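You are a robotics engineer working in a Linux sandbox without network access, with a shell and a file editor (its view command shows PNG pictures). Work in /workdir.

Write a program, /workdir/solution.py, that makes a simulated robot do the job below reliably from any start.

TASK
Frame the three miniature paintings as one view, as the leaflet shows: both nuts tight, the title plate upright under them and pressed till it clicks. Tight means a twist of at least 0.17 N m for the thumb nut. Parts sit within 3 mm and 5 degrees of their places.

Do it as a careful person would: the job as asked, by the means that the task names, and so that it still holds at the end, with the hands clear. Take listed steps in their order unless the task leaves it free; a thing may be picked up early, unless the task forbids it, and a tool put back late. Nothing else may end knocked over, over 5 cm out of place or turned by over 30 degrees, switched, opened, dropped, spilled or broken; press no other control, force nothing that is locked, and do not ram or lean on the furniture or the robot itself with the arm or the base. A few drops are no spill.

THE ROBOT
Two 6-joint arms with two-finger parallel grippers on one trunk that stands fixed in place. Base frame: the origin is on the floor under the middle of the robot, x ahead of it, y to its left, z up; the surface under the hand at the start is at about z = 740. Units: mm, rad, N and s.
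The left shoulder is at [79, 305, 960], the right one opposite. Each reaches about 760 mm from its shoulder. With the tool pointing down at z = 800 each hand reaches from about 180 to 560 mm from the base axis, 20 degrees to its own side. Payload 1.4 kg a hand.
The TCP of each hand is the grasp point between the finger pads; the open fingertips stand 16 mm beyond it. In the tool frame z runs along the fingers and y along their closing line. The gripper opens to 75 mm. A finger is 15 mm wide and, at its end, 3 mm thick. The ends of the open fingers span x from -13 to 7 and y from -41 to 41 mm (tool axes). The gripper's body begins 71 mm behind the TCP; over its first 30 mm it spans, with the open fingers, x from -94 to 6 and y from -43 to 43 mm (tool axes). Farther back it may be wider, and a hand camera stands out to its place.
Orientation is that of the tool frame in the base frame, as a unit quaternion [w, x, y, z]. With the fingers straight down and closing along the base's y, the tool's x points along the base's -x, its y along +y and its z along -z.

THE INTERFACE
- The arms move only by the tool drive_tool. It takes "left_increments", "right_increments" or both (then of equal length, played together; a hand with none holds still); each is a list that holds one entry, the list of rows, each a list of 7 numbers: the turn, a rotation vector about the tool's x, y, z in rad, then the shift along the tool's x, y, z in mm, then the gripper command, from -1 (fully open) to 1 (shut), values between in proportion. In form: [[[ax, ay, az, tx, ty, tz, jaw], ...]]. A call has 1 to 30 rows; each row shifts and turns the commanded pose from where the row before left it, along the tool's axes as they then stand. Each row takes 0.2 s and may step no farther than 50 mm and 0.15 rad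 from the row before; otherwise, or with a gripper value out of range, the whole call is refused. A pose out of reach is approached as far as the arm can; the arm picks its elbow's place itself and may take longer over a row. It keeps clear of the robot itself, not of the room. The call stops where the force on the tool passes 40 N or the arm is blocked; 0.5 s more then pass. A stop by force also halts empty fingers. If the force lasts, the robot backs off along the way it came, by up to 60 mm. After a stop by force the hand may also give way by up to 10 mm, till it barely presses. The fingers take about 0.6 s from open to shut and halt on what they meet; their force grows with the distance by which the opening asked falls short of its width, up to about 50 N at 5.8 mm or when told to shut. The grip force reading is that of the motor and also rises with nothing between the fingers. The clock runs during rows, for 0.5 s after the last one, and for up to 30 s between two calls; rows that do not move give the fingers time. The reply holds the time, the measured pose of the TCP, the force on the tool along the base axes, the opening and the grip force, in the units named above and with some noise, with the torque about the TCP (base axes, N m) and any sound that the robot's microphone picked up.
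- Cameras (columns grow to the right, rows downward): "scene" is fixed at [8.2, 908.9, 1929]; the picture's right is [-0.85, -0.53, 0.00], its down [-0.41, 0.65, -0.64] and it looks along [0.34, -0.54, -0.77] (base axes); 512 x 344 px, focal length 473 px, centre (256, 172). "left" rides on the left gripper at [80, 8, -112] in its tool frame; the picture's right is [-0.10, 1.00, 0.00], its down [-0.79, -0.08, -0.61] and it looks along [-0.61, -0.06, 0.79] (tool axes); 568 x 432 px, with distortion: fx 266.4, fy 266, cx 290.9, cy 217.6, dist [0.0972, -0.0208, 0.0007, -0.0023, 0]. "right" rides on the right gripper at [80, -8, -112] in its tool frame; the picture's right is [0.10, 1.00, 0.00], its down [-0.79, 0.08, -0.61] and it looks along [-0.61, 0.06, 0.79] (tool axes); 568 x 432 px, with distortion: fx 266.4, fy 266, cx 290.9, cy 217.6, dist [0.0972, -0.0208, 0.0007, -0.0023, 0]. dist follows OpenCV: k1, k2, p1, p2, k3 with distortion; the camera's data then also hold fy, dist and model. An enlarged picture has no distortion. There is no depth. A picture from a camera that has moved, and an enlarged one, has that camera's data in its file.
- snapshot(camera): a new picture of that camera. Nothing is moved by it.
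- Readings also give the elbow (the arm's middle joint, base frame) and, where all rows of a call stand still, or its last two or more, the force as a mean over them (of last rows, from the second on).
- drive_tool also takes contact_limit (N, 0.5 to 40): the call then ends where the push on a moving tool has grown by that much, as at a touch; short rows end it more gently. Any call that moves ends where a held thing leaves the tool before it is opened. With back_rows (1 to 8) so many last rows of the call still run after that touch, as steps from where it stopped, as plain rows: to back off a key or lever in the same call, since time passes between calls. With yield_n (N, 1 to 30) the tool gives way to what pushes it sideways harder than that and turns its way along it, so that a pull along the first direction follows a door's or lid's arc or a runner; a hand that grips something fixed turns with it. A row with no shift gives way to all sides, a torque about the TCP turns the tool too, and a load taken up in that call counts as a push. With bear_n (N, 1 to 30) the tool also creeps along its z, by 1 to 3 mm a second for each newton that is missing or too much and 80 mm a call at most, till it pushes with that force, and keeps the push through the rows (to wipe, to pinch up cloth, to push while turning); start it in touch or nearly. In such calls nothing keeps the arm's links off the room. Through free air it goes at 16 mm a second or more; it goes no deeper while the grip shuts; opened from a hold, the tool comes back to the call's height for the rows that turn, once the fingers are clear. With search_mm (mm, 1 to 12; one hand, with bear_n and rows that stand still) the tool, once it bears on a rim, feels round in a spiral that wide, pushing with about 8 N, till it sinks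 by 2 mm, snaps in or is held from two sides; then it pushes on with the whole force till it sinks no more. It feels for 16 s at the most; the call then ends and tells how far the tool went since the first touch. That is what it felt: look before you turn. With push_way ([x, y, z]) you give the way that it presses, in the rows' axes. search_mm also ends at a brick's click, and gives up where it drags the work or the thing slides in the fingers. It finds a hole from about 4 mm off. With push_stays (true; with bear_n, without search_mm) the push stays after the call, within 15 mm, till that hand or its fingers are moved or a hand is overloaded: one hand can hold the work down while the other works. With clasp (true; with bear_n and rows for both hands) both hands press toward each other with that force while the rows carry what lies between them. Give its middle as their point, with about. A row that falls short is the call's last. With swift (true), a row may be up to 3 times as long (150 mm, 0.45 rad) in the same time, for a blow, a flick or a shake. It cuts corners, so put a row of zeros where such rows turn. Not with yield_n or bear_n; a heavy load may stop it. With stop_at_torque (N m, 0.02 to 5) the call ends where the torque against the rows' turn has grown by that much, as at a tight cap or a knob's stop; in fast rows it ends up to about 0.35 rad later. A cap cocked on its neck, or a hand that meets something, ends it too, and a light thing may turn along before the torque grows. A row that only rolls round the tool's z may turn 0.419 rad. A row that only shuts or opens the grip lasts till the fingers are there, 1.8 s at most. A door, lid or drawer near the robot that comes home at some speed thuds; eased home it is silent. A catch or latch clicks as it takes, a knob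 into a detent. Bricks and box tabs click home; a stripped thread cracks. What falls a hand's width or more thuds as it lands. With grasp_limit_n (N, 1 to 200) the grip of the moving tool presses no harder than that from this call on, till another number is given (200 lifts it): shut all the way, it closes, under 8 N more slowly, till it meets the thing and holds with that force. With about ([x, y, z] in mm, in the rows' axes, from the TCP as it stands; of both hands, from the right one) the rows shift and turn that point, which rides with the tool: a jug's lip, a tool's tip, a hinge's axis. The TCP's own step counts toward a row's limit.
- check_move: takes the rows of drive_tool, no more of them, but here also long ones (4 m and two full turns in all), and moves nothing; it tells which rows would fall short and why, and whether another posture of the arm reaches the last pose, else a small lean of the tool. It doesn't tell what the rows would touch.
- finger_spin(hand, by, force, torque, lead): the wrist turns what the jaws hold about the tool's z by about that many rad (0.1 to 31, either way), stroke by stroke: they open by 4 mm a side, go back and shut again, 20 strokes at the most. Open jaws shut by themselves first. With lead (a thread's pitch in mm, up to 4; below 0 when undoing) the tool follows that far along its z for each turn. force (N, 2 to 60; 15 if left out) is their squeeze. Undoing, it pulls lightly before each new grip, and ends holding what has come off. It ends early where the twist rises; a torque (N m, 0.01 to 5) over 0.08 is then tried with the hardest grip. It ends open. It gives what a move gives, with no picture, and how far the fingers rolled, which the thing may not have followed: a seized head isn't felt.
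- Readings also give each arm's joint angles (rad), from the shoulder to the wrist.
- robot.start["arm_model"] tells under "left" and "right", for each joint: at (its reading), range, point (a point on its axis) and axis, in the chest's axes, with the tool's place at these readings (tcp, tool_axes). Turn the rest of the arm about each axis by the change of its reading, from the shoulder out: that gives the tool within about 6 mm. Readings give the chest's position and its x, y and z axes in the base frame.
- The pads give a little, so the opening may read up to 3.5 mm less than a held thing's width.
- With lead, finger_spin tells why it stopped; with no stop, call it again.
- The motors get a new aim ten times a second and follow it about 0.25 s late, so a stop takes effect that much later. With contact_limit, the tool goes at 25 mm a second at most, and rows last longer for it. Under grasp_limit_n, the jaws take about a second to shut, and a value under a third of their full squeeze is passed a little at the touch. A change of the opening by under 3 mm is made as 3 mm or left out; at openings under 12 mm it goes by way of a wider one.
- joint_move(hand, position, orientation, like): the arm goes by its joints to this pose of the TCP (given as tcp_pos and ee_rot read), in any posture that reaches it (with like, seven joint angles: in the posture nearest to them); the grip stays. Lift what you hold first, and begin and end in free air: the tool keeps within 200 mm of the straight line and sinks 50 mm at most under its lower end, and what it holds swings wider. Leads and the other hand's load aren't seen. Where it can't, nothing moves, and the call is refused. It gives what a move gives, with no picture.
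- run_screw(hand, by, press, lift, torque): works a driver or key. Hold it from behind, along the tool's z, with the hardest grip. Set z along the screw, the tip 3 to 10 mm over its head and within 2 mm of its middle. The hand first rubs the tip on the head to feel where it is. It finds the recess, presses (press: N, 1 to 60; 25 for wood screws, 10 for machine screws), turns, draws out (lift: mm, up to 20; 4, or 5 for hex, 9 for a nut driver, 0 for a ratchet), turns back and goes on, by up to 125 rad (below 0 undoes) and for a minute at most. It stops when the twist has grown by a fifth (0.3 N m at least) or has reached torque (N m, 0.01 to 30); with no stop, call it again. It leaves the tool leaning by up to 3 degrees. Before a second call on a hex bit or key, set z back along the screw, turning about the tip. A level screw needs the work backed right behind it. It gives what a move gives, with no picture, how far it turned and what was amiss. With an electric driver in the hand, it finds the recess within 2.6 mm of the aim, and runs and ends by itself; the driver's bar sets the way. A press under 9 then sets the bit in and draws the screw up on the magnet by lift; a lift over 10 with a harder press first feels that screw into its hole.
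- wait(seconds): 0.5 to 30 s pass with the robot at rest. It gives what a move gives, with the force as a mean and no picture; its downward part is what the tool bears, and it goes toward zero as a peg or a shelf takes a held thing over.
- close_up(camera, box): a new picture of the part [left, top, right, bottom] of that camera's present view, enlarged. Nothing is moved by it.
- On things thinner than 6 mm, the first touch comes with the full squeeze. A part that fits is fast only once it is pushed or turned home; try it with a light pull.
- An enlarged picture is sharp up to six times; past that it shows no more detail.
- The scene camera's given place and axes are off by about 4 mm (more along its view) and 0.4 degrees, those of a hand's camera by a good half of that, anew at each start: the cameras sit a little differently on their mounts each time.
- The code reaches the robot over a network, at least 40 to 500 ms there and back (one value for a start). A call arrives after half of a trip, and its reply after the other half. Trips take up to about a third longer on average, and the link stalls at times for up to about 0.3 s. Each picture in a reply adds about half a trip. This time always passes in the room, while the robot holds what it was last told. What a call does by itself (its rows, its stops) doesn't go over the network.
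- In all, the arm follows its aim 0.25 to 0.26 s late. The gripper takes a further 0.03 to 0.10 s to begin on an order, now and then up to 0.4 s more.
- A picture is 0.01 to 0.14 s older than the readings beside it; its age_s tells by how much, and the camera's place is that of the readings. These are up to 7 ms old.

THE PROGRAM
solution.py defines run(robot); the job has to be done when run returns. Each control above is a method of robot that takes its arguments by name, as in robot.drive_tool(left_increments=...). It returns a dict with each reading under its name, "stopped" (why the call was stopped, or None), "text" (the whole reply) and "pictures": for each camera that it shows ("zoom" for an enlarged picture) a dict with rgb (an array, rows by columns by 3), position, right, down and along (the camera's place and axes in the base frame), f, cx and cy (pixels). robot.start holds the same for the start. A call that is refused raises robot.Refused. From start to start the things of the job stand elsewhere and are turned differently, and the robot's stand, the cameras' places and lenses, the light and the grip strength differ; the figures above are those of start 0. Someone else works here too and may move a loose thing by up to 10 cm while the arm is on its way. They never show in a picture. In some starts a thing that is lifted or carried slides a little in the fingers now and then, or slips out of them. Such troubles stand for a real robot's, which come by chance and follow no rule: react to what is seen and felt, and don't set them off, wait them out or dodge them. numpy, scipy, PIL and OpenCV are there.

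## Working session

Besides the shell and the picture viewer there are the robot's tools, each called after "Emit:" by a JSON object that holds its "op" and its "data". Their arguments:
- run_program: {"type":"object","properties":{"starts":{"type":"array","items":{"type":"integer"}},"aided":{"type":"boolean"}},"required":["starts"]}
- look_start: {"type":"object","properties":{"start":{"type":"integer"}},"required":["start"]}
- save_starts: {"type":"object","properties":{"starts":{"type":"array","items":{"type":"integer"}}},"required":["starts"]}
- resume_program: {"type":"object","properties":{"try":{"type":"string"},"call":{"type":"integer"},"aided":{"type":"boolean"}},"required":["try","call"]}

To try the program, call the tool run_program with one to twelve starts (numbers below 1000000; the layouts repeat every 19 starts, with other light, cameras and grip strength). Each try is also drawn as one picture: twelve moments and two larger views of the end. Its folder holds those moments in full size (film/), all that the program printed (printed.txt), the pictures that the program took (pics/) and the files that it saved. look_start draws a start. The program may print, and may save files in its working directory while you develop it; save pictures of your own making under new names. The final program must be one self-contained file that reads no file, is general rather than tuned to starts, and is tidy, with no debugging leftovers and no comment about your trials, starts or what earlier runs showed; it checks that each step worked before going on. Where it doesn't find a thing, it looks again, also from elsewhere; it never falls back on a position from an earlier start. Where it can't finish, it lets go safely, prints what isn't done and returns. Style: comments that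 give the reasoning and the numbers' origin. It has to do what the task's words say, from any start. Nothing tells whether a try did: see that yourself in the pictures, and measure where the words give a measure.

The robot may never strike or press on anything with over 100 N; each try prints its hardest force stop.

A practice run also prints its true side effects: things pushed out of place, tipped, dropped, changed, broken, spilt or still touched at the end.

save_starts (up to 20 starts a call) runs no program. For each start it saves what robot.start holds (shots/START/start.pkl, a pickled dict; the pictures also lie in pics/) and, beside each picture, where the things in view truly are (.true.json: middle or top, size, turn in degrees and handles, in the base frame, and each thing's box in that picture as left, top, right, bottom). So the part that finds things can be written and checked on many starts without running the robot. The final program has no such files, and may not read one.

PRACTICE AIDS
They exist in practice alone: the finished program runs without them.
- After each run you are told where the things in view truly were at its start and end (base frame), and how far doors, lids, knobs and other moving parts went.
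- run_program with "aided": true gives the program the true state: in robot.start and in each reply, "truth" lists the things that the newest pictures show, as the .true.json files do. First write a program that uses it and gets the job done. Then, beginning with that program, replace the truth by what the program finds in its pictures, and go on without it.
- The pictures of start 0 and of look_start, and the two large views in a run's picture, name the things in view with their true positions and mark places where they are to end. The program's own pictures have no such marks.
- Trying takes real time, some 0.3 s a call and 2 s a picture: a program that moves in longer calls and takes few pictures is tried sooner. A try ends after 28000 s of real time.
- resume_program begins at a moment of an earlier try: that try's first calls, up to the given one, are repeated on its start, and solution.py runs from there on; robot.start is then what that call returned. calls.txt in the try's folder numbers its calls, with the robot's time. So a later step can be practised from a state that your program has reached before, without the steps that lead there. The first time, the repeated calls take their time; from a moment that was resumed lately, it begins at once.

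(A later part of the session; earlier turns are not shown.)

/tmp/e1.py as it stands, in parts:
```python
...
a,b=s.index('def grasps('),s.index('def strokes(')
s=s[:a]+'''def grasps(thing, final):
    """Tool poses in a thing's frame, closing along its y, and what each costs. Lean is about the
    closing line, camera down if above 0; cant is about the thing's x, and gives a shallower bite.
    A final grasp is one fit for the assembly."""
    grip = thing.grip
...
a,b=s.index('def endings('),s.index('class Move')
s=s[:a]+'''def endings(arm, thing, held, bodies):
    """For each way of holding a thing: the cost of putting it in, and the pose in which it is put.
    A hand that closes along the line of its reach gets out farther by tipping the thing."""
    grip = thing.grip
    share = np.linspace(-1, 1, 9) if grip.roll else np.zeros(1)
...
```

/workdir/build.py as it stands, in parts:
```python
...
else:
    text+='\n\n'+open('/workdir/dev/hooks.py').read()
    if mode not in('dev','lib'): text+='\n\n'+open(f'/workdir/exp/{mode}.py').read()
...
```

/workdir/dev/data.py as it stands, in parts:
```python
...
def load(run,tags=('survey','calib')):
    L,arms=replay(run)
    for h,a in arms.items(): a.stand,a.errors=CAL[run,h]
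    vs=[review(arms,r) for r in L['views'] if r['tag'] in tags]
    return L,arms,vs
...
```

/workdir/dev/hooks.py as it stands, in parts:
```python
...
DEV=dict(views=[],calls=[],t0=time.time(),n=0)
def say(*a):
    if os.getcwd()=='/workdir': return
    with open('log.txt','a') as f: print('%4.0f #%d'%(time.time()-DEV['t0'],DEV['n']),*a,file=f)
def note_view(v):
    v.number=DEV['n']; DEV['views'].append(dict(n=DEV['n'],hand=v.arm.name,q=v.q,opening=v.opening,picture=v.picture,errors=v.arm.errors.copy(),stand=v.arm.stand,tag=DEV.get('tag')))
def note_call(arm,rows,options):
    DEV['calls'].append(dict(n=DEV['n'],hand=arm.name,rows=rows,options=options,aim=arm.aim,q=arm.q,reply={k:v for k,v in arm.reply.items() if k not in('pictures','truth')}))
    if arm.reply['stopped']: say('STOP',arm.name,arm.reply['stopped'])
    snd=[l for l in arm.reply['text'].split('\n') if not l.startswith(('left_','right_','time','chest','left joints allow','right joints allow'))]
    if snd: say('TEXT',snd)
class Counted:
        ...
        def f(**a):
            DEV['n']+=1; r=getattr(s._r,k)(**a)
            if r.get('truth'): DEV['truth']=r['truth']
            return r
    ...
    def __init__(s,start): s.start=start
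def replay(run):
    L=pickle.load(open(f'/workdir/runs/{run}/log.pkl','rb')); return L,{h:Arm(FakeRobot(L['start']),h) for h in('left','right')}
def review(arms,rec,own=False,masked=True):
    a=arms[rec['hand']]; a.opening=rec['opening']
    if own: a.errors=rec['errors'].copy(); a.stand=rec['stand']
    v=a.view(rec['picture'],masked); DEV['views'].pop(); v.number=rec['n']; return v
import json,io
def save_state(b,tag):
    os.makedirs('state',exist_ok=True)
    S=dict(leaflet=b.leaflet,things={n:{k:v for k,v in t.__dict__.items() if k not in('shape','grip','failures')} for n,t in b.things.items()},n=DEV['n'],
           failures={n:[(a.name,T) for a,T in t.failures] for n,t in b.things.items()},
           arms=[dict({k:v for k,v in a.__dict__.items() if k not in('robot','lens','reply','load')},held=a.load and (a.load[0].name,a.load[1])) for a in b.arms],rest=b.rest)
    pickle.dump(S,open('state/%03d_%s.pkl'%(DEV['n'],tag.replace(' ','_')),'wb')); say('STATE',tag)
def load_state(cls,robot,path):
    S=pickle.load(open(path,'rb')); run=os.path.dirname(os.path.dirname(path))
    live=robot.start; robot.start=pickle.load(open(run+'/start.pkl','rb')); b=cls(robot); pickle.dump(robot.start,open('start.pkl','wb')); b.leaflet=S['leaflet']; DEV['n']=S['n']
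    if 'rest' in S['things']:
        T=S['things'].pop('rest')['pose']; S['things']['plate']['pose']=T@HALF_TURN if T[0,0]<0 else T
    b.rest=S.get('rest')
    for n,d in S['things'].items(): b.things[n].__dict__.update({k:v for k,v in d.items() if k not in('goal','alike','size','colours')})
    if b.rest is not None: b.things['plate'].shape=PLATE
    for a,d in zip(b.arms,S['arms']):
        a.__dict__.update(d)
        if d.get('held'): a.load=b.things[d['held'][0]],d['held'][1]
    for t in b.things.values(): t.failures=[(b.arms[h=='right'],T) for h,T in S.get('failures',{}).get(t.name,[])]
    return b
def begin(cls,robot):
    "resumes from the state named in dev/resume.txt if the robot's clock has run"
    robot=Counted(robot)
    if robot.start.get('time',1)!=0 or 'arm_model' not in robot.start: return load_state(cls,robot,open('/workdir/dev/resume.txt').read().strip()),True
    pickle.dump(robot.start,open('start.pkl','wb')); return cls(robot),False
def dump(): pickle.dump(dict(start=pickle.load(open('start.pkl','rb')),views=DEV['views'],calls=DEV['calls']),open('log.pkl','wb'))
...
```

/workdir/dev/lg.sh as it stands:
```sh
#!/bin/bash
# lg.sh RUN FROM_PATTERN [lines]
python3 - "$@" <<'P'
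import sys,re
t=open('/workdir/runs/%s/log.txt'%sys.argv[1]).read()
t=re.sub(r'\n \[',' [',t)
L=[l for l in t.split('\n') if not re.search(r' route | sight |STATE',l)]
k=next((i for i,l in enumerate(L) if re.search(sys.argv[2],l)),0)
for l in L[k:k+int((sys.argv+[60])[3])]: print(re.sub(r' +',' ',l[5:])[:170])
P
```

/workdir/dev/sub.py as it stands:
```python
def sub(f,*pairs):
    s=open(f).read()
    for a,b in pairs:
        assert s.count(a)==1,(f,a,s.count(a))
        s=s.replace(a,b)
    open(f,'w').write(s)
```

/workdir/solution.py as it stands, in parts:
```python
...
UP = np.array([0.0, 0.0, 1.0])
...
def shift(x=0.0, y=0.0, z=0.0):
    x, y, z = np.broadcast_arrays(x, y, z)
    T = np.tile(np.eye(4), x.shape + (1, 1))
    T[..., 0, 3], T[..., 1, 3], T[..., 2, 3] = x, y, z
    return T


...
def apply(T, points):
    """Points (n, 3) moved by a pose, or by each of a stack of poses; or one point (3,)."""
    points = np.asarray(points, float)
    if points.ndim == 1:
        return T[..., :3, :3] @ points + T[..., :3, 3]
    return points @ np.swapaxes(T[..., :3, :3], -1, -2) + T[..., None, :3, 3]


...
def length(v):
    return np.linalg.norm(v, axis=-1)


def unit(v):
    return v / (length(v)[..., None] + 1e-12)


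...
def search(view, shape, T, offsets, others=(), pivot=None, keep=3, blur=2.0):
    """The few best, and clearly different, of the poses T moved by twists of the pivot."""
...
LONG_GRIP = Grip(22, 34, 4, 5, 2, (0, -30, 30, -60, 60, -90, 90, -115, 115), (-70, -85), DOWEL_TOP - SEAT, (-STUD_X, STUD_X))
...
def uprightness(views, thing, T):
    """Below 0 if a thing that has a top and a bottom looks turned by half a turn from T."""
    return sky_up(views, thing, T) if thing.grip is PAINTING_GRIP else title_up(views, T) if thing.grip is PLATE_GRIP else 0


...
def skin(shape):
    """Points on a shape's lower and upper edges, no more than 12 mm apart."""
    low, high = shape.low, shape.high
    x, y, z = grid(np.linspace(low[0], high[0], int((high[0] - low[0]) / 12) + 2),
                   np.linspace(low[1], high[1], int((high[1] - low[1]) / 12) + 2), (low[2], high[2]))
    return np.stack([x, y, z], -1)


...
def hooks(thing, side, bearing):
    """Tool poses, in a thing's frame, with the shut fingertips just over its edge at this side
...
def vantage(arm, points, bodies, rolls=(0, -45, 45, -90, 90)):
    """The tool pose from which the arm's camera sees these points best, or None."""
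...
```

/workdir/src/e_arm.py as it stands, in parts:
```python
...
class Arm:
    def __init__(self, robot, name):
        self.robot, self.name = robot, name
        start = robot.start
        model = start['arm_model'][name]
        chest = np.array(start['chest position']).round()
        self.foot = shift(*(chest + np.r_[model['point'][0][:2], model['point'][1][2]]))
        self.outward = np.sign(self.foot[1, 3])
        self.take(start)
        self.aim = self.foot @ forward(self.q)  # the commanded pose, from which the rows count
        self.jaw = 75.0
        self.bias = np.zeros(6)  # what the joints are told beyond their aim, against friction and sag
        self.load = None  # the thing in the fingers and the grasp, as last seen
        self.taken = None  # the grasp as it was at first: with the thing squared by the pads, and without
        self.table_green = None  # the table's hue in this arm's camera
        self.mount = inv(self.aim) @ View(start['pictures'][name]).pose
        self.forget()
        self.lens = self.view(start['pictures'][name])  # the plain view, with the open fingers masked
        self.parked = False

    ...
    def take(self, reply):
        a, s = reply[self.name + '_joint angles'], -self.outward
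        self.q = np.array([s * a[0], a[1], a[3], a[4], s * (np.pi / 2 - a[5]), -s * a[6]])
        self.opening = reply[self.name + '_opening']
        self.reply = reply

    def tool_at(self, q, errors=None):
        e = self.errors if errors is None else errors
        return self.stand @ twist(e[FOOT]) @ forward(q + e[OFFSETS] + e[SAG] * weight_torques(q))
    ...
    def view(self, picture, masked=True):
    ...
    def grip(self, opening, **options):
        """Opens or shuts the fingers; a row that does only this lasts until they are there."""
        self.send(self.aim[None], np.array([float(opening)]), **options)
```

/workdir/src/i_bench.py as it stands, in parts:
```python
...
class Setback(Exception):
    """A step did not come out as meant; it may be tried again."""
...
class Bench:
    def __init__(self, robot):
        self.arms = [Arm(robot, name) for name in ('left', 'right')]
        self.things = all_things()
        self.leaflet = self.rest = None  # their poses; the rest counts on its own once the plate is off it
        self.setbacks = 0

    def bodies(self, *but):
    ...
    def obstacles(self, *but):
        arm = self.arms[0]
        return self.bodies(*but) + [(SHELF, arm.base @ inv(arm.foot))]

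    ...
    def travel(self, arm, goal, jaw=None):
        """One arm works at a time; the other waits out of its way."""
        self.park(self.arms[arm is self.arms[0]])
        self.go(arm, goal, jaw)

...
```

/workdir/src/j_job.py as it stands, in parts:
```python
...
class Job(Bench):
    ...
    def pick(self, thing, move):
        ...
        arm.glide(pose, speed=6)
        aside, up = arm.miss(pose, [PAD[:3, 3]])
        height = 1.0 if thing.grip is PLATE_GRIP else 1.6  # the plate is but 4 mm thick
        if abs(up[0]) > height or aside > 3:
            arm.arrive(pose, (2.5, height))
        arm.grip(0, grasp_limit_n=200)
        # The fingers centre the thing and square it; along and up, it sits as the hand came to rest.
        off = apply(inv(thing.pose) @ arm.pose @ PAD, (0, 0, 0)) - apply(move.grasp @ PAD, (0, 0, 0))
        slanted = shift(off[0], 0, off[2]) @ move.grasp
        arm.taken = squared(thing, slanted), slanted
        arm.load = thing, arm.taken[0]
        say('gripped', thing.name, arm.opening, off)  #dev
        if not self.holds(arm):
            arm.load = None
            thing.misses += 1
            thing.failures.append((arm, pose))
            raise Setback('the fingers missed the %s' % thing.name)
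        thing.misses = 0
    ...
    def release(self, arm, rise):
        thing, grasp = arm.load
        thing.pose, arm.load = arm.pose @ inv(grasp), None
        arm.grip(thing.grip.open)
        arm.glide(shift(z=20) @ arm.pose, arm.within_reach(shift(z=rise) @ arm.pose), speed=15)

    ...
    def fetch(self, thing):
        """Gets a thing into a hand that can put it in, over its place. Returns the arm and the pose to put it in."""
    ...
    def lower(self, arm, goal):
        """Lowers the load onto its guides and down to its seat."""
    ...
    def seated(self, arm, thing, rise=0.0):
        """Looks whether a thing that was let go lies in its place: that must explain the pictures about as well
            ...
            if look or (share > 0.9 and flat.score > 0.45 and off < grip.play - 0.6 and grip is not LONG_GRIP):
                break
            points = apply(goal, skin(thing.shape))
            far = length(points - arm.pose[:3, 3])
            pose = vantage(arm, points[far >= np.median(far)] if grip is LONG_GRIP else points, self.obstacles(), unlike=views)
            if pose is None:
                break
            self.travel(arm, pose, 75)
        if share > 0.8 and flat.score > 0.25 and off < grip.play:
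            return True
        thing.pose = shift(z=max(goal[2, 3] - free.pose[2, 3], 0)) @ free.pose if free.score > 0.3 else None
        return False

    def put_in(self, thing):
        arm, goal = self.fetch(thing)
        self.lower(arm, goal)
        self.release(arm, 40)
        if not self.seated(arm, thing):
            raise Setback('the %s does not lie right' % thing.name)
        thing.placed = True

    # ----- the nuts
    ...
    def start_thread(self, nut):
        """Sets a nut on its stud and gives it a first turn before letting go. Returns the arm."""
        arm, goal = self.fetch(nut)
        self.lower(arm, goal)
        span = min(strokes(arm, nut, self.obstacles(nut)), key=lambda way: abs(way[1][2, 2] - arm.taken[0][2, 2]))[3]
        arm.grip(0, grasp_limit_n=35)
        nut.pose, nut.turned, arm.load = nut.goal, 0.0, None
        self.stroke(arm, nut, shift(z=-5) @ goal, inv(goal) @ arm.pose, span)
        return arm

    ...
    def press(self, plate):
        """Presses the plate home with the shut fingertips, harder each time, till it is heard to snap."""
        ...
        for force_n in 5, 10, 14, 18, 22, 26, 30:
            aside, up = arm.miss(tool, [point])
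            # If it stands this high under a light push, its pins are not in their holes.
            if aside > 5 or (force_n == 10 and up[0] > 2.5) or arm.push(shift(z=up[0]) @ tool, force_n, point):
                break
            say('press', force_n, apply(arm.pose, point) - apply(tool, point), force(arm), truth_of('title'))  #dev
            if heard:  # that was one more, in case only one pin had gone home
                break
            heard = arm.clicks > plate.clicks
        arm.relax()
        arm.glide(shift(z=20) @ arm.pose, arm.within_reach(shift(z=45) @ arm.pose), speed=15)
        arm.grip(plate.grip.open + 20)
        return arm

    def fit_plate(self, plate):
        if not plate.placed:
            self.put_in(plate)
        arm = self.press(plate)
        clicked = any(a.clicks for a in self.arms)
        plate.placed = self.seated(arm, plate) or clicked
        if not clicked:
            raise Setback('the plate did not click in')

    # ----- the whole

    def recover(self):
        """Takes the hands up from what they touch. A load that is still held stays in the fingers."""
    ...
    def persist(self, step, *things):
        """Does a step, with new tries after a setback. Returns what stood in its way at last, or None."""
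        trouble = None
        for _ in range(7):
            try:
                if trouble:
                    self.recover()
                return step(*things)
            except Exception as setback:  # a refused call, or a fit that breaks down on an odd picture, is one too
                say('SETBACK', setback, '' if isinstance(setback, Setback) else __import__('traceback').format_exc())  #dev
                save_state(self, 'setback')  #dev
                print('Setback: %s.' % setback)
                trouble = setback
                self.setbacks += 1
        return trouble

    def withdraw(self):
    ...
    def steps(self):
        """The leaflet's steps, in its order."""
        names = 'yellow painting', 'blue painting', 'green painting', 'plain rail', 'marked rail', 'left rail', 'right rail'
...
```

```bash
cd /workdir; ./py - <<'E'
from sub import sub
sub('src/e_arm.py',
("""        self.outward = np.sign(self.foot[1, 3])
        self.take(start)
""","""        self.outward = np.sign(self.foot[1, 3])
        self.heard_snap = False
        self.take(start)
"""),
("""        self.reply = reply

""","""        self.reply = reply
        self.heard_snap |= bool(re.search('heard.*(snap|click)', reply.get('text', '')))

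"""))
sub('src/j_job.py',
("""        slanted = shift(off[0], 0, off[2]) @ move.grasp
""","""        closing = unit(move.grasp[:3, 1] * [1, 1, 0])
        slanted = shift(*(off - closing * (off @ closing))) @ move.grasp
"""),
("abs(way[1][2, 2] - arm.taken[0][2, 2])","abs(way[1][2, 0] - arm.taken[0][2, 0])"),
("""    def put_in(self, thing):
        arm, goal = self.fetch(thing)
        self.lower(arm, goal)
        self.release(arm, 40)
        if not self.seated(arm, thing):
            raise Setback('the %s does not lie right' % thing.name)
        thing.placed = True
""","""    def dropped_in(self, thing):
        \"\"\"Looks whether a thing that was lost over its place lies there.\"\"\"
        if thing.pose is not None or length((thing.last_seen - thing.goal[:3, 3])[:2]) > 30:
            return False
        arm = min(self.arms, key=lambda a: length((a.base - thing.goal)[:2, 3]))
        pose = vantage(arm, apply(thing.goal, skin(thing.shape)), self.obstacles())
        if pose is not None:
            self.travel(arm, pose, 75)
        return pose is not None and self.seated(arm, thing)

    def put_in(self, thing):
        if not self.dropped_in(thing):
            arm, goal = self.fetch(thing)
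            self.lower(arm, goal)
            self.release(arm, 40)
            if not self.seated(arm, thing):
                raise Setback('the %s does not lie right' % thing.name)
        thing.placed = True
"""),
("""            heard = arm.clicks > plate.clicks
""","""            heard = arm.heard_snap
"""),
("""        if not plate.placed:
            self.put_in(plate)
        arm = self.press(plate)
        clicked = any(a.clicks for a in self.arms)
        plate.placed = self.seated(arm, plate) or clicked
        if not clicked:
            raise Setback('the plate did not click in')
""","""        if not plate.placed:
            for arm in self.arms:
                arm.heard_snap = False
            self.put_in(plate)
        arm = self.press(plate)
        if not any(a.heard_snap for a in self.arms):
            plate.placed = self.seated(arm, plate)
            raise Setback('the plate did not click in')
"""),
("""        trouble = None
        for _ in range(7):
            try:
                if trouble:
                    self.recover()
                return step(*things)
""","""        for _ in range(7):
            try:
                if self.trouble:
                    self.recover()
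                self.trouble = None
                return step(*things)
"""),
("""                trouble = setback
                self.setbacks += 1
        return trouble
""","""                self.trouble = setback
                self.setbacks += 1
        return self.trouble
"""),
("""        if share > 0.8 and flat.score > 0.25 and off < grip.play:
""","""        say('upright', uprightness(views, thing, flat.pose))  #dev
        if share > 0.8 and flat.score > 0.25 and off < grip.play:
"""))
sub('src/i_bench.py',("        self.setbacks = 0\n","        self.setbacks, self.trouble = 0, None  # how many there were, and the last one until it is put right\n"))
sub('dev/hooks.py',
("""    v.number=DEV['n']; DEV['views'].append(dict(n=DEV['n'],hand=v.arm.name,q=v.q,opening=v.opening,picture=v.picture,errors=v.arm.errors.copy(),stand=v.arm.stand,tag=DEV.get('tag')))
""","""    v.number=DEV['n']
    if os.getcwd()=='/workdir': return
    pic=dict(v.picture,rgb=cv2.imencode('.png',np.asarray(v.picture['rgb']),[cv2.IMWRITE_PNG_COMPRESSION,1])[1])
    with open('views.pkl','ab') as f: pickle.dump(dict(n=DEV['n'],hand=v.arm.name,q=v.q,opening=v.opening,picture=pic,errors=v.arm.errors.copy(),stand=v.arm.stand,green=v.arm.table_green,load=v.arm.load and (v.arm.load[0].name,v.arm.load[1]),taken=v.arm.taken),f)
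"""),
("""def replay(run):
    L=pickle.load(open(f'/workdir/runs/{run}/log.pkl','rb')); return""","""def replay(run):
    d=f'/workdir/runs/{run}/'
    L=pickle.load(open(d+'log.pkl','rb')) if os.path.exists(d+'log.pkl') else dict(start=pickle.load(open(d+'start.pkl','rb')))
    if os.path.exists(d+'views.pkl'):
        L['views']=[]; f=open(d+'views.pkl','rb')
        while f.peek(1): L['views'].append(pickle.load(f))
    return"""),
("""    if own: a.errors=rec['errors'].copy(); a.stand=rec['stand']
    v=a.view(rec['picture'],masked); DEV['views'].pop(); v.number=rec['n']; return v""",
"""    if own: a.errors=rec['errors'].copy(); a.stand=rec['stand']; a.table_green=rec.get('green',a.table_green)
    pic=rec['picture']
    if np.ndim(pic['rgb'])<3: pic=dict(pic,rgb=cv2.imdecode(pic['rgb'],1))
    v=a.view(pic,masked); v.number=rec['n']; return v"""),
("rest=b.rest)","rest=b.rest,setbacks=b.setbacks)"),
("    b.rest=S.get('rest')\n","    b.rest=S.get('rest'); b.setbacks=S.get('setbacks',0)\n"))
open('dev/hooks.py','a').write('''def truth_on_board(thing):
    "true offset from the goal, board frame"
    L=DEV.get('truth') or []
    DEV['board']=next((t for t in L if 'board' in t['name']),DEV.get('board'))
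    if not DEV['board']: return ''
    key=thing.name.split()[-1]; key={'rail':'long' if thing.grip is LONG_GRIP else 'short'}.get(key,key)
    c=DEV['board']['centre']; due=apply(thing.goal,(thing.shape.low+thing.shape.high)/2)
    off=[(np.array([c[1]-t['centre'][1],t['centre'][0]-c[0],t['centre'][2]-740])-due,t) for t in L if key in t['name']]
    if not off: return ''
    o,t=min(off,key=lambda v:length(v[0])); return 'TRUE %s yaw %s tilt %s'%(o.round(1),t['yaw'],t['tilt'])
''')
E
cat > src/k_run.py <<'E'
def run(robot):
    robot = Counted(robot)  #dev
    job = Job(robot)
    to_do = job.steps()
    trouble = job.persist(job.survey)
    while to_do and not trouble:
        step, name = to_do[0]
        trouble = job.persist(step, job.things[name])
        to_do = to_do if trouble else to_do[1:]
    if job.persist(job.withdraw):
        print('The hands could not be taken clear.')
    print('Not done: %s (%s).' % (', '.join(name for _, name in to_do), trouble) if to_do else 'Done.')
E
cat > exp/all.py <<'E'
def run(robot):
    b,resumed=begin(Job,robot)
    trouble=None
    try:
        if not resumed: trouble=b.persist(b.survey); save_state(b,'survey')
        elif any(a.load for a in b.arms) or 'setback' in open('/workdir/dev/resume.txt').read(): b.trouble='resumed'
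        for step,n in b.steps():
            t=b.things[n]
            if trouble or (t.placed and n!='plate') or n in SKIP: continue
            say('=====',n); trouble=b.persist(step,t); save_state(b,n)
        b.persist(b.withdraw)
        say('GAVE UP %s'%trouble if trouble else 'DONE'); print('GAVE UP %s'%trouble if trouble else 'Done.')
    finally: dump(); save_state(b,'end')
SKIP=()
E
./build.py lib && ./build.py all && python -m pyflakes solution.py 2>&1 | head; grep -n "last_pose\|\.spare\|pair_off" solution.py
```

```text
python3.13: No module named pyflakes
```

Emit:
{"op": "run_program", "data": {"starts": [38,39,40,41,43,45,46,47,48,49,50,56], "aided": true}}

```text
start 38: the program ran to its end; ended at 295 s after 141 calls; force stops 0; side effects: none; picture: runs/031_start38/film.png
truly, at the start (base frame, mm): miniature painting middle [445.0, 426.0, 748.0], turned -34.0 degrees; miniature painting middle [363.0, -283.0, 748.0], turned 96.0 degrees; miniature painting middle [550.0, 333.0, 748.0], turned 69.0 degrees; marked long frame rail middle [751.0, -395.0, 750.0], turned 118.0 degrees; long frame rail middle [709.0, 356.0, 750.0], turned 92.0 degrees; short frame rail middle [418.0, 218.0, 750.0], turned -27.0 degrees; short frame rail middle [534.0, -269.0, 750.0], turned -13.0 degrees; thumb nut middle [583.0, 247.0, 747.0], turned 166.0 degrees; thumb nut middle [449.0, 526.0, 747.0], turned -96.0 degrees; title plate middle [570.0, -381.0, 755.0], turned -92.0 degrees; plate rest middle [570.0, -381.0, 748.0], turned -92.0 degrees
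truly, at the end (base frame, mm): miniature painting middle [445.0, 426.0, 748.0], turned -34.0 degrees; miniature painting middle [363.0, -283.0, 748.0], turned 96.0 degrees; miniature painting middle [550.0, 333.0, 748.0], turned 69.0 degrees; marked long frame rail middle [751.0, -395.0, 750.0], turned 118.0 degrees; long frame rail middle [709.0, 356.0, 750.0], turned 92.0 degrees; short frame rail middle [418.0, 218.0, 750.0], turned -27.0 degrees; short frame rail middle [526.0, -269.0, 750.0], turned -7.0 degrees; thumb nut middle [583.0, 247.0, 747.0], turned 166.0 degrees; thumb nut middle [449.0, 526.0, 747.0], turned -96.0 degrees; title plate middle [542.0, -383.0, 755.0], turned -90.0 degrees; plate rest middle [543.0, -383.0, 748.0], turned -91.0 degrees
Setback: the fingers missed the yellow painting.
Setback: the fingers missed the yellow painting.
Setback: the fingers missed the yellow painting.
Setback: the fingers missed the yellow painting.
Setback: the fingers missed the yellow painting.
Setback: the fingers missed the yellow painting.
Setback: the yellow painting cannot be gripped where it lies.
GAVE UP the yellow painting cannot be gripped where it lies

start 39: the program ran to its end; ended at 1655 s after 888 calls; force stops 0; side effects: none; picture: runs/031_start39/film.png
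truly, at the start (base frame, mm): miniature painting middle [496.0, 177.0, 748.0], turned 128.0 degrees; miniature painting middle [329.0, -387.0, 748.0], turned -122.0 degrees; miniature painting middle [286.0, 35.0, 748.0], turned 93.0 degrees; marked long frame rail middle [636.0, -600.0, 750.0], turned 165.0 degrees; long frame rail middle [581.0, 272.0, 750.0], turned 92.0 degrees; short frame rail middle [784.0, 187.0, 750.0], turned 116.0 degrees; short frame rail middle [702.0, -459.0, 750.0], turned -129.0 degrees; thumb nut middle [462.0, 382.0, 747.0], turned -116.0 degrees; thumb nut middle [563.0, 66.0, 747.0], turned -12.0 degrees; title plate middle [511.0, -467.0, 755.0], turned -85.0 degrees; backing board middle [480.0, -150.0, 767.0], turned -90.0 degrees
truly, at the end (base frame, mm): miniature painting middle [480.0, -74.0, 763.0], turned -90.0 degrees; miniature painting middle [480.0, -150.0, 763.0], turned -90.0 degrees; marked long frame rail middle [426.0, -150.0, 765.0], turned -90.0 degrees; long frame rail middle [534.0, -150.0, 765.0], turned -90.0 degrees; short frame rail middle [479.0, -290.0, 765.0], turned 0.0 degrees; short frame rail middle [480.0, -10.0, 765.0], turned 180.0 degrees; thumb nut middle [479.0, -290.0, 782.0], turned 64.0 degrees; thumb nut middle [481.0, -10.0, 782.0], turned 37.0 degrees; title plate middle [426.0, -150.0, 774.0], turned -90.0 degrees; plate rest middle [506.0, -467.0, 748.0], turned -85.0 degrees
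Done.

start 40: the program ran to its end; ended at 764 s after 468 calls; force stops 0; side effects: none; picture: runs/031_start40/film.png
truly, at the start (base frame, mm): miniature painting middle [481.0, 230.0, 748.0], turned 11.0 degrees; miniature painting middle [700.0, -247.0, 748.0], turned 114.0 degrees; marked long frame rail middle [762.0, -480.0, 750.0], turned -93.0 degrees; long frame rail middle [734.0, 266.0, 750.0], turned -42.0 degrees; short frame rail middle [560.0, 195.0, 750.0], turned -100.0 degrees; short frame rail middle [446.0, -357.0, 750.0], turned 2.0 degrees; thumb nut middle [583.0, 369.0, 747.0], turned -173.0 degrees; thumb nut middle [576.0, 322.0, 747.0], turned 32.0 degrees; title plate middle [355.0, -464.0, 755.0], turned -67.0 degrees; plate rest middle [355.0, -464.0, 748.0], turned -67.0 degrees
truly, at the end (base frame, mm): miniature painting middle [530.0, -24.0, 763.0], turned -90.0 degrees; miniature painting middle [458.0, -320.0, 760.0], turned 109.0 degrees; miniature painting middle [320.0, 52.0, 748.0], turned -130.0 degrees; marked long frame rail middle [762.0, -480.0, 750.0], turned -93.0 degrees; long frame rail middle [734.0, 266.0, 750.0], turned -42.0 degrees; short frame rail middle [560.0, 195.0, 750.0], turned -100.0 degrees; short frame rail middle [445.0, -357.0, 750.0], turned 2.0 degrees; thumb nut middle [583.0, 369.0, 747.0], turned -173.0 degrees; thumb nut middle [576.0, 322.0, 747.0], turned 32.0 degrees; title plate middle [355.0, -464.0, 755.0], turned -67.0 degrees; plate rest middle [355.0, -464.0, 748.0], turned -67.0 degrees
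Setback: the right arm was stopped: stopped in row 9 (right hand): the held thing left the tool; the commanded pose is now the measured one.
Setback: the blue painting was not found.
Setback: the blue painting was not found.
Setback: the blue painting was not found.
Setback: the blue painting was not found.
Setback: the blue painting was not found.
Setback: the blue painting was not found.
GAVE UP the blue painting was not found

start 41: the program ran to its end; ended at 1266 s after 582 calls; force stops 0; side effects: none; picture: runs/031_start41/film.png
truly, at the start (base frame, mm): miniature painting middle [316.0, 83.0, 748.0], turned -46.0 degrees; miniature painting middle [261.0, -303.0, 748.0], turned 16.0 degrees; miniature painting middle [349.0, -44.0, 748.0], turned -142.0 degrees; marked long frame rail middle [705.0, -630.0, 750.0], turned -94.0 degrees; long frame rail middle [599.0, 240.0, 750.0], turned 81.0 degrees; short frame rail middle [760.0, 166.0, 750.0], turned -95.0 degrees; short frame rail middle [471.0, -496.0, 750.0], turned 155.0 degrees; thumb nut middle [480.0, 75.0, 747.0], turned 138.0 degrees; thumb nut middle [497.0, 147.0, 747.0], turned 106.0 degrees; title plate middle [348.0, -496.0, 755.0], turned -57.0 degrees; backing board middle [480.0, -200.0, 767.0], turned -90.0 degrees; plate rest middle [348.0, -496.0, 748.0], turned -57.0 degrees
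truly, at the end (base frame, mm): miniature painting middle [479.0, -125.0, 763.0], turned -90.0 degrees; miniature painting middle [479.0, -201.0, 763.0], turned -90.0 degrees; miniature painting middle [479.0, -277.0, 763.0], turned -90.0 degrees; marked long frame rail middle [425.0, -201.0, 765.0], turned 90.0 degrees; long frame rail middle [533.0, -201.0, 765.0], turned -90.0 degrees; short frame rail middle [479.0, -60.0, 765.0], turned 0.0 degrees; short frame rail middle [479.0, -341.0, 765.0], turned 180.0 degrees; thumb nut middle [479.0, -341.0, 782.0], turned 160.0 degrees; thumb nut middle [480.0, -61.0, 782.0], turned 154.0 degrees; title plate middle [425.0, -201.0, 774.0], turned -90.0 degrees; plate rest middle [345.0, -494.0, 748.0], turned -58.0 degrees
Setback: the left nut does not lie right.
Done.

start 43: the program ran to its end; ended at 1386 s after 731 calls; force stops 0; side effects: none; picture: runs/031_start43/film.png
truly, at the start (base frame, mm): miniature painting middle [426.0, 232.0, 748.0], turned 179.0 degrees; miniature painting middle [400.0, -374.0, 748.0], turned -107.0 degrees; miniature painting middle [359.0, 361.0, 748.0], turned -173.0 degrees; marked long frame rail middle [765.0, -482.0, 750.0], turned -32.0 degrees; long frame rail middle [721.0, 393.0, 750.0], turned 176.0 degrees; short frame rail middle [521.0, 164.0, 750.0], turned -175.0 degrees; short frame rail middle [439.0, -289.0, 750.0], turned -10.0 degrees; thumb nut middle [750.0, 340.0, 747.0], turned 74.0 degrees; thumb nut middle [540.0, 329.0, 747.0], turned -103.0 degrees; title plate middle [507.0, -393.0, 755.0], turned -97.0 degrees; plate rest middle [507.0, -393.0, 748.0], turned -97.0 degrees; backing board middle [530.0, -100.0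, 767.0], turned -90.0 degrees
truly, at the end (base frame, mm): miniature painting middle [530.0, -25.0, 763.0], turned -90.0 degrees; miniature painting middle [531.0, -101.0, 763.0], turned -90.0 degrees; miniature painting middle [530.0, -177.0, 763.0], turned -90.0 degrees; marked long frame rail middle [476.0, -101.0, 765.0], turned 90.0 degrees; long frame rail middle [584.0, -100.0, 765.0], turned 90.0 degrees; short frame rail middle [530.0, 40.0, 765.0], turned -180.0 degrees; short frame rail middle [530.0, -241.0, 765.0], turned 0.0 degrees; thumb nut middle [530.0, 39.0, 782.0], turned 123.0 degrees; thumb nut middle [530.0, -241.0, 782.0], turned 83.0 degrees; title plate middle [476.0, -101.0, 774.0], turned -90.0 degrees; plate rest middle [510.0, -392.0, 748.0], turned -94.0 degrees
Setback: the fingers missed the plate.
Setback: the fingers missed the plate.
Done.

start 45: the program ran to its end; ended at 991 s after 494 calls; force stops 0; side effects: none; picture: runs/031_start45/film.png
truly, at the start (base frame, mm): miniature painting middle [341.0, -60.0, 748.0], turned -127.0 degrees; miniature painting middle [337.0, -261.0, 748.0], turned -37.0 degrees; miniature painting middle [383.0, 50.0, 748.0], turned -148.0 degrees; marked long frame rail middle [598.0, -677.0, 750.0], turned -62.0 degrees; long frame rail middle [679.0, 174.0, 750.0], turned 64.0 degrees; short frame rail middle [322.0, 144.0, 750.0], turned -5.0 degrees; short frame rail middle [531.0, -462.0, 750.0], turned 5.0 degrees; thumb nut middle [627.0, -79.0, 747.0], turned 29.0 degrees; thumb nut middle [515.0, 102.0, 747.0], turned -77.0 degrees; title plate middle [312.0, -541.0, 755.0], turned -74.0 degrees; backing board middle [480.0, -200.0, 767.0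], turned -90.0 degrees; plate rest middle [312.0, -541.0, 748.0], turned -74.0 degrees; leaflet middle [795.0, -272.0, 873.0], turned -93.0 degrees
truly, at the end (base frame, mm): miniature painting middle [341.0, -60.0, 748.0], turned -127.0 degrees; miniature painting middle [337.0, -261.0, 748.0], turned -37.0 degrees; miniature painting middle [383.0, 50.0, 748.0], turned -148.0 degrees; marked long frame rail middle [598.0, -677.0, 750.0], turned -62.0 degrees; long frame rail middle [679.0, 174.0, 750.0], turned 64.0 degrees; short frame rail middle [322.0, 144.0, 750.0], turned -5.0 degrees; short frame rail middle [531.0, -462.0, 750.0], turned 5.0 degrees; thumb nut middle [627.0, -79.0, 747.0], turned 29.0 degrees; thumb nut middle [515.0, 102.0, 747.0], turned -77.0 degrees; title plate middle [312.0, -541.0, 755.0], turned -74.0 degrees; plate rest middle [312.0, -541.0, 748.0], turned -74.0 degrees
Setback: the yellow painting was not found.
Setback: the yellow painting was not found.
Setback: the yellow painting was not found.
Setback: the yellow painting was not found.
Setback: the yellow painting was not found.
Setback: the yellow painting was not found.
Setback: the yellow painting was not found.
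GAVE UP the yellow painting was not found

start 46: the program ran to its end; ended at 712 s after 396 calls; force stops 0; side effects: none; picture: runs/031_start46/film.png
truly, at the start (base frame, mm): miniature painting middle [348.0, -10.0, 748.0], turned 94.0 degrees; miniature painting middle [351.0, -269.0, 748.0], turned -65.0 degrees; miniature painting middle [498.0, 444.0, 748.0], turned -86.0 degrees; marked long frame rail middle [669.0, -456.0, 750.0], turned -95.0 degrees; long frame rail middle [635.0, 344.0, 750.0], turned 99.0 degrees; short frame rail middle [766.0, 260.0, 750.0], turned -107.0 degrees; short frame rail middle [566.0, -373.0, 750.0], turned -97.0 degrees; thumb nut middle [559.0, 236.0, 747.0], turned -118.0 degrees; thumb nut middle [407.0, 358.0, 747.0], turned 2.0 degrees; title plate middle [487.0, -431.0, 755.0], turned -68.0 degrees; backing board middle [530.0, -50.0, 767.0], turned -90.0 degrees
truly, at the end (base frame, mm): miniature painting middle [530.0, 25.0, 763.0], turned -89.0 degrees; miniature painting middle [530.0, -51.0, 763.0], turned -89.0 degrees; miniature painting middle [530.0, -127.0, 763.0], turned -90.0 degrees; marked long frame rail middle [669.0, -456.0, 750.0], turned -95.0 degrees; long frame rail middle [606.0, -34.0, 765.0], turned 93.0 degrees; short frame rail middle [766.0, 260.0, 750.0], turned -107.0 degrees; short frame rail middle [566.0, -373.0, 750.0], turned -97.0 degrees; thumb nut middle [559.0, 236.0, 747.0], turned -118.0 degrees; thumb nut middle [407.0, 358.0, 747.0], turned 2.0 degrees; title plate middle [487.0, -431.0, 755.0], turned -68.0 degrees; plate rest middle [487.0, -431.0, 748.0], turned -68.0 degrees
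Setback: the blue painting slipped out.
Setback: the left arm was stopped: stopped in row 5 (left hand): the held thing left the tool; the commanded pose is now the measured one.
Setback: the left arm was stopped: stopped in row 5 (left hand): the held thing left the tool; the commanded pose is now the measured one.
Setback: the plain rail does not lie right.
Setback: the plain rail was not found.
Setback: the fingers missed the plain rail.
Setback: the plain rail cannot be gripped where it lies.
Setback: the plain rail was not found.
GAVE UP the plain rail was not found

start 47: the program ran to its end; ended at 1749 s after 806 calls; force stops 0; side effects: none; picture: runs/031_start47/film.png
truly, at the start (base frame, mm): miniature painting middle [400.0, 322.0, 748.0], turned -42.0 degrees; miniature painting middle [455.0, -509.0, 748.0], turned 11.0 degrees; miniature painting middle [589.0, 366.0, 748.0], turned -114.0 degrees; marked long frame rail middle [680.0, -460.0, 750.0], turned -93.0 degrees; long frame rail middle [792.0, 241.0, 750.0], turned -147.0 degrees; short frame rail middle [355.0, -114.0, 750.0], turned -104.0 degrees; short frame rail middle [564.0, -380.0, 750.0], turned 78.0 degrees; thumb nut middle [530.0, 270.0, 747.0], turned -20.0 degrees; thumb nut middle [476.0, 151.0, 747.0], turned 4.0 degrees; title plate middle [467.0, -351.0, 755.0], turned -123.0 degrees; plate rest middle [467.0, -351.0, 748.0], turned -123.0 degrees
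truly, at the end (base frame, mm): miniature painting middle [530.0, -24.0, 763.0], turned -90.0 degrees; miniature painting middle [530.0, -100.0, 763.0], turned -90.0 degrees; miniature painting middle [530.0, -176.0, 763.0], turned -90.0 degrees; marked long frame rail middle [476.0, -100.0, 765.0], turned 90.0 degrees; long frame rail middle [584.0, -100.0, 765.0], turned -90.0 degrees; short frame rail middle [531.0, 40.0, 765.0], turned 0.0 degrees; short frame rail middle [529.0, -240.0, 765.0], turned 180.0 degrees; thumb nut middle [530.0, 40.0, 782.0], turned -18.0 degrees; title plate middle [476.0, -100.0, 774.0], turned -91.0 degrees; plate rest middle [461.0, -350.0, 748.0], turned -123.0 degrees
Setback: the right nut would not go on.
Done.

start 48: the program ran to its end; ended at 384 s after 262 calls; force stops 0; side effects: none; picture: runs/031_start48/film.png
truly, at the start (base frame, mm): miniature painting middle [512.0, 320.0, 748.0], turned 44.0 degrees; miniature painting middle [350.0, -286.0, 748.0], turned 121.0 degrees; miniature painting middle [526.0, 169.0, 748.0], turned -25.0 degrees; marked long frame rail middle [596.0, -544.0, 750.0], turned 162.0 degrees; long frame rail middle [612.0, 56.0, 750.0], turned 92.0 degrees; short frame rail middle [413.0, 440.0, 750.0], turned -62.0 degrees; short frame rail middle [651.0, -308.0, 750.0], turned 69.0 degrees; thumb nut middle [617.0, 259.0, 747.0], turned -53.0 degrees; thumb nut middle [504.0, 438.0, 747.0], turned 81.0 degrees; title plate middle [452.0, -303.0, 755.0], turned -90.0 degrees; plate rest middle [452.0, -303.0, 748.0], turned -90.0 degrees; backing board middle [480.0, -50.0, 767.0], turned -90.0 degrees
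truly, at the end (base frame, mm): miniature painting middle [479.0, 26.0, 763.0], turned -90.0 degrees; miniature painting middle [350.0, -286.0, 748.0], turned 121.0 degrees; miniature painting middle [526.0, 169.0, 748.0], turned -25.0 degrees; marked long frame rail middle [596.0, -544.0, 750.0], turned 162.0 degrees; long frame rail middle [612.0, 56.0, 750.0], turned 92.0 degrees; short frame rail middle [413.0, 440.0, 750.0], turned -62.0 degrees; short frame rail middle [651.0, -308.0, 750.0], turned 69.0 degrees; thumb nut middle [504.0, 438.0, 747.0], turned 81.0 degrees; title plate middle [452.0, -303.0, 755.0], turned -90.0 degrees; plate rest middle [452.0, -303.0, 748.0], turned -90.0 degrees
Setback: the yellow painting does not lie right.
Setback: the yellow painting does not lie right.
Setback: the yellow painting does not lie right.
Setback: the yellow painting does not lie right.
Setback: the yellow painting does not lie right.
Setback: the yellow painting does not lie right.
Setback: the yellow painting does not lie right.
GAVE UP the yellow painting does not lie right

start 49: the program ran to its end; ended at 1277 s after 660 calls; force stops 0; side effects: none; picture: runs/031_start49/film.png
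truly, at the start (base frame, mm): miniature painting middle [410.0, 359.0, 748.0], turned -61.0 degrees; miniature painting middle [580.0, -600.0, 748.0], turned 160.0 degrees; miniature painting middle [330.0, 252.0, 748.0], turned -89.0 degrees; marked long frame rail middle [698.0, -541.0, 750.0], turned -105.0 degrees; long frame rail middle [579.0, 211.0, 750.0], turned -90.0 degrees; short frame rail middle [303.0, 88.0, 750.0], turned 147.0 degrees; short frame rail middle [512.0, -424.0, 750.0], turned 67.0 degrees; thumb nut middle [692.0, 131.0, 747.0], turned -174.0 degrees; title plate middle [336.0, -430.0, 755.0], turned -118.0 degrees; plate rest middle [336.0, -430.0, 748.0], turned -118.0 degrees; backing board middle [480.0, -150.0, 767.0], turned -90.0 degrees
truly, at the end (base frame, mm): miniature painting middle [480.0, -74.0, 763.0], turned -90.0 degrees; miniature painting middle [480.0, -151.0, 763.0], turned -90.0 degrees; miniature painting middle [479.0, -226.0, 763.0], turned -90.0 degrees; marked long frame rail middle [426.0, -150.0, 765.0], turned 90.0 degrees; long frame rail middle [534.0, -150.0, 765.0], turned -90.0 degrees; short frame rail middle [480.0, -10.0, 765.0], turned 0.0 degrees; short frame rail middle [480.0, -290.0, 765.0], turned 0.0 degrees; thumb nut middle [481.0, -10.0, 782.0], turned -1.0 degrees; thumb nut middle [479.0, -290.0, 782.0], turned 6.0 degrees; title plate middle [426.0, -150.0, 774.0], turned -89.0 degrees; plate rest middle [332.0, -428.0, 748.0], turned -118.0 degrees
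Setback: the plain rail would not go on.
Done.

start 50: the program ran to its end; ended at 1617 s after 838 calls; force stops 0; side effects: none; picture: runs/031_start50/film.png
truly, at the start (base frame, mm): miniature painting middle [361.0, 202.0, 748.0], turned 139.0 degrees; miniature painting middle [376.0, -240.0, 748.0], turned -46.0 degrees; miniature painting middle [515.0, 79.0, 748.0], turned 87.0 degrees; marked long frame rail middle [730.0, -525.0, 750.0], turned -121.0 degrees; long frame rail middle [756.0, 267.0, 750.0], turned 113.0 degrees; short frame rail middle [603.0, 245.0, 750.0], turned 163.0 degrees; short frame rail middle [545.0, -405.0, 750.0], turned 88.0 degrees; thumb nut middle [511.0, 331.0, 747.0], turned 50.0 degrees; thumb nut middle [413.0, 345.0, 747.0], turned -32.0 degrees; title plate middle [537.0, -527.0, 755.0], turned -128.0 degrees; plate rest middle [537.0, -527.0, 748.0], turned -128.0 degrees
truly, at the end (base frame, mm): miniature painting middle [530.0, -75.0, 763.0], turned -90.0 degrees; miniature painting middle [530.0, -150.0, 763.0], turned -90.0 degrees; miniature painting middle [530.0, -226.0, 763.0], turned -90.0 degrees; marked long frame rail middle [476.0, -150.0, 765.0], turned -90.0 degrees; long frame rail middle [584.0, -151.0, 765.0], turned 90.0 degrees; short frame rail middle [530.0, -10.0, 765.0], turned 180.0 degrees; short frame rail middle [529.0, -290.0, 765.0], turned 180.0 degrees; thumb nut middle [530.0, -290.0, 782.0], turned 61.0 degrees; thumb nut middle [531.0, -10.0, 782.0], turned 27.0 degrees; title plate middle [542.0, -538.0, 750.0], turned -127.0 degrees; plate rest middle [533.0, -524.0, 748.0], turned -128.0 degrees
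Setback: the plate slipped out.
Setback: the fingers missed the plate.
Setback: the fingers missed the plate.
Setback: the fingers missed the plate.
Setback: the fingers missed the plate.
Setback: the plate cannot be gripped where it lies.
Setback: the fingers missed the plate.
GAVE UP the fingers missed the plate

start 56: the program ran to its end; ended at 1338 s after 658 calls; force stops 0; side effects: none; picture: runs/031_start56/film.png
truly, at the start (base frame, mm): miniature painting middle [464.0, 267.0, 748.0], turned 30.0 degrees; miniature painting middle [306.0, -228.0, 748.0], turned 70.0 degrees; miniature painting middle [661.0, 182.0, 748.0], turned 100.0 degrees; marked long frame rail middle [573.0, -570.0, 750.0], turned -3.0 degrees; long frame rail middle [572.0, 292.0, 750.0], turned -78.0 degrees; short frame rail middle [320.0, 106.0, 750.0], turned -63.0 degrees; short frame rail middle [248.0, -396.0, 750.0], turned -83.0 degrees; thumb nut middle [539.0, 97.0, 747.0], turned 159.0 degrees; thumb nut middle [749.0, 261.0, 747.0], turned 83.0 degrees; title plate middle [529.0, -401.0, 755.0], turned -72.0 degrees; plate rest middle [529.0, -401.0, 748.0], turned -72.0 degrees; backing board middle [480.0, -100.0, 767.0], turned -90.0 degrees
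truly, at the end (base frame, mm): miniature painting middle [480.0, -24.0, 763.0], turned -91.0 degrees; miniature painting middle [480.0, -100.0, 763.0], turned -90.0 degrees; miniature painting middle [479.0, -176.0, 763.0], turned -90.0 degrees; marked long frame rail middle [426.0, -100.0, 765.0], turned 90.0 degrees; long frame rail middle [534.0, -100.0, 765.0], turned -90.0 degrees; short frame rail middle [480.0, 40.0, 765.0], turned 0.0 degrees; short frame rail middle [479.0, -240.0, 765.0], turned 0.0 degrees; thumb nut middle [479.0, -240.0, 782.0], turned -17.0 degrees; thumb nut middle [481.0, 40.0, 782.0], turned 118.0 degrees; title plate middle [426.0, -100.0, 774.0], turned -90.0 degrees; plate rest middle [527.0, -401.0, 748.0], turned -72.0 degrees
Setback: the blue painting slipped out.
Setback: the fingers missed the right nut.
Setback: the fingers missed the plate.
Done.
```

```bash
cd /workdir; sort -k2 -n mem.log | tail -1; sed -i 's/ route | sight |STATE/ route |STATE/' dev/lg.sh; dev/lg.sh 031_start38 'fingers|sight' 70
```

```text
20:50:32 2323 1661 0.67
#29 sight 0.16 31 [-7.5 -4.2 9.4 | 1.4 -0.6 1.1]
#29 sight 0.29 43 [-16.2 14.1 9.9 | 2.4 0.2 -0.8]
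#29 sight 0.15 7 [-5.0 -9.9 2.6 | 0.6 0.1 0.9]
#29 sight 0.06 3 [27.6 -12.1 17.5 | 1.9 -1.7 -3.3]
#29 board 0.50 0 [595.0 -10.0 740.0 | 0.0 0.0 -86.0]
#29 sight 0.09 16 [-18.1 3.7 -24.5 | 3.0 0.9 0.5]
#29 sight 0.13 13 [-40.2 13.5 -46.9 | -3.7 2.1 3.7]
#29 board 0.40 0 [607.5 -545.0 740.0 | 0.0 0.0 -90.0]
#29 sight 0.06 16 [27.5 13.7 -24.2 | 1.2 -1.5 -0.8]
#29 sight 0.16 29 [1.9 -13.5 34.0 | 8.4 0.0 4.6]
#29 sight 0.08 9 [-3.0 3.3 2.8 | 0.1 -0.9 1.1]
#29 sight 0.09 12 [-1.2 -20.9 -22.7 | -2.4 -0.7 2.1]
#29 board 0.38 0 [570.0 297.5 740.0 | 0.0 0.0 -86.0]
#29 sight 0.27 69 [-16.4 12.5 -15.8 | -2.1 -0.2 -1.8]
#29 sight 0.36 76 [-11.1 22.6 -5.9 | -2.2 -2.3 0.9]
#29 sight 0.39 63 [6.1 -0.9 -14.3 | -0.3 -1.2 -0.6]
#29 sight 0.41 34 [-1.0 0.9 -2.0 | 0.1 0.6 -0.4]
#29 sight 0.39 35 [1.0 -3.9 -2.2 | -1.7 -0.0 -0.7]
#29 board 0.75 2 [580.0 1.8 738.9 | -1.1 0.0 -89.7]
#31 sight 0.45 208 [-5.3 2.2 -0.0 | -0.1 0.9 0.2]
#33 sight 0.44 216 [2.1 1.3 0.1 | -0.1 -0.1 -0.0]
#35 sight 0.38 166 [0.3 3.1 0.8 | 0.4 -0.2 -0.1]
#35 misfit [2.51 1.35 2.2 1.49 1.79]
#42 sight 0.39 177 [-6.8 -8.9 11.5 | 2.0 -2.6 -0.8]
#42 sight 0.33 133 [-3.2 3.2 0.7 | 1.0 0.7 -0.3]
#42 sight 0.39 138 [0.3 0.4 1.2 | -0.3 0.4 -0.2]
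#42 sight 0.13 24 [-8.0 -1.7 0.1 | 1.5 2.4 -0.3]
#42 sight 0.29 45 [-3.4 10.4 -3.8 | 0.7 0.8 -0.6]
#42 board 0.75 2 [571.6 7.5 739.7 | -1.3 0.1 -86.7]
#42 misfit [1.92 2.09]
#42 find plain rail 0.64 [393.1 170.6 -0.2 | -0.1 0.0 28.2]
#42 find marked rail 0.23 [283.3 21.3 -1.9 | 0.0 -0.3 77.2]
#42 find yellow painting 0.26 [379.8 -25.3 -0.4 | 0.0 -0.0 -1.7]
#42 find blue painting 0.46 [282.6 -217.1 -0.7 | -0.1 -0.0 5.8]
#42 find green painting 0.31 [-334.3 -21.2 0.1 | 0.0 0.1 -20.5]
#42 find plate 0.18 [-475.8 142.1 -0.1 | -0.0 -0.0 6.9]
#42 find left rail 0.63 [268.1 -45.4 -2.2 | 0.1 -0.3 77.0]
#42 find right rail 0.27 [-273.9 132.7 -0.7 | -0.0 0.1 179.9]
#42 find left nut 0.26 [-473.0 -139.8 -0.2 | -0.0 0.0 -0.3]
#42 find right nut 0.24 [-532.3 -111.6 0.1 | 0.1 0.0 -0.5]
#42 labels [0.47 nan]
#67 find plain rail 0.63 [393.4 170.9 -1.0 | -0.0 0.1 27.9]
#67 find marked rail 0.31 [279.9 3.5 -1.4 | 0.1 -0.4 76.9]
#67 find yellow painting 0.27 [380.2 -25.3 -0.9 | 0.0 0.0 -1.1]
#67 find blue painting 0.54 [282.4 -216.2 -1.3 | -0.1 -0.0 6.1]
#67 find green painting 0.16 [-338.5 -14.4 0.4 | 0.0 -0.1 -39.4]
#67 find plate 0.17 [-461.5 134.7 0.0 | -0.0 0.0 0.9]
#67 find left rail 0.23 [-275.2 131.2 -0.5 | 0.0 -0.1 178.8]
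#67 find right rail 0.23 [-275.2 131.2 -0.5 | 0.0 -0.1 178.8]
#67 find left nut 0.20 [-457.8 -132.6 -0.3 | -0.0 0.0 -0.6]
#67 find right nut 0.20 [-457.8 -132.6 -0.3 | -0.0 0.0 -0.6]
#67 labels [ 0.43 -0.15]
#67 ===== yellow painting
#67 PLAN yellow painting ('right', False, '3.9', '[1.9 0.0 20.3 | 180.0 -5.0 180.0]', '[60.0 -240.0 0.0 | 0.0 0.0 120.0]')
#69 look yellow painting 0.31 38 [-2.6 -1.3 -0.3 | 0.1 -0.5 -0.4]
#70 arrive [-0.2 1.68 4.47] 1.7
#71 arrive [ 0.37 -0.9 -1.45] 1.0
#73 arrive [ 0.42 -0.75 2.15] 0.9
#74 arrive [ 0.42 -0.48 2.39] 0.6
#75 arrive [0.52 1.64 2.39] 1.7
#76 arrive [0.55 2.2 2.16] 2.3
#77 gripped yellow painting 14.0 [-0.95 -9.6 3.24]
#77 SETBACK the fingers missed the yellow painting 
#80 PLAN yellow painting ('right', False, '4.1', '[13.6 -0.0 21.3 | 180.0 15.0 -0.0]', '[30.0 -190.0 0.0 | 0.0 0.0 -40.0]')
#82 look yellow painting 0.44 52 [0.6 -0.5 0.2 | -0.1 0.1 0.2]
#83 arrive [-0.92 1.6 3.32] 1.8
#84 arrive [-1.03 0.72 -0.33] 1.3
#86 gripped yellow painting 38.9 [-0.03 -1.04 -2.82]
#86 SETBACK the fingers missed the yellow painting 
#89 PLAN yellow painting ('right', False, '5.6', '[-6.3 0.0 20.9 | 180.0 40.0 -0.0]', '[30.0 -190.0 0.0 | 0.0 0.0 -40.0]')
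```

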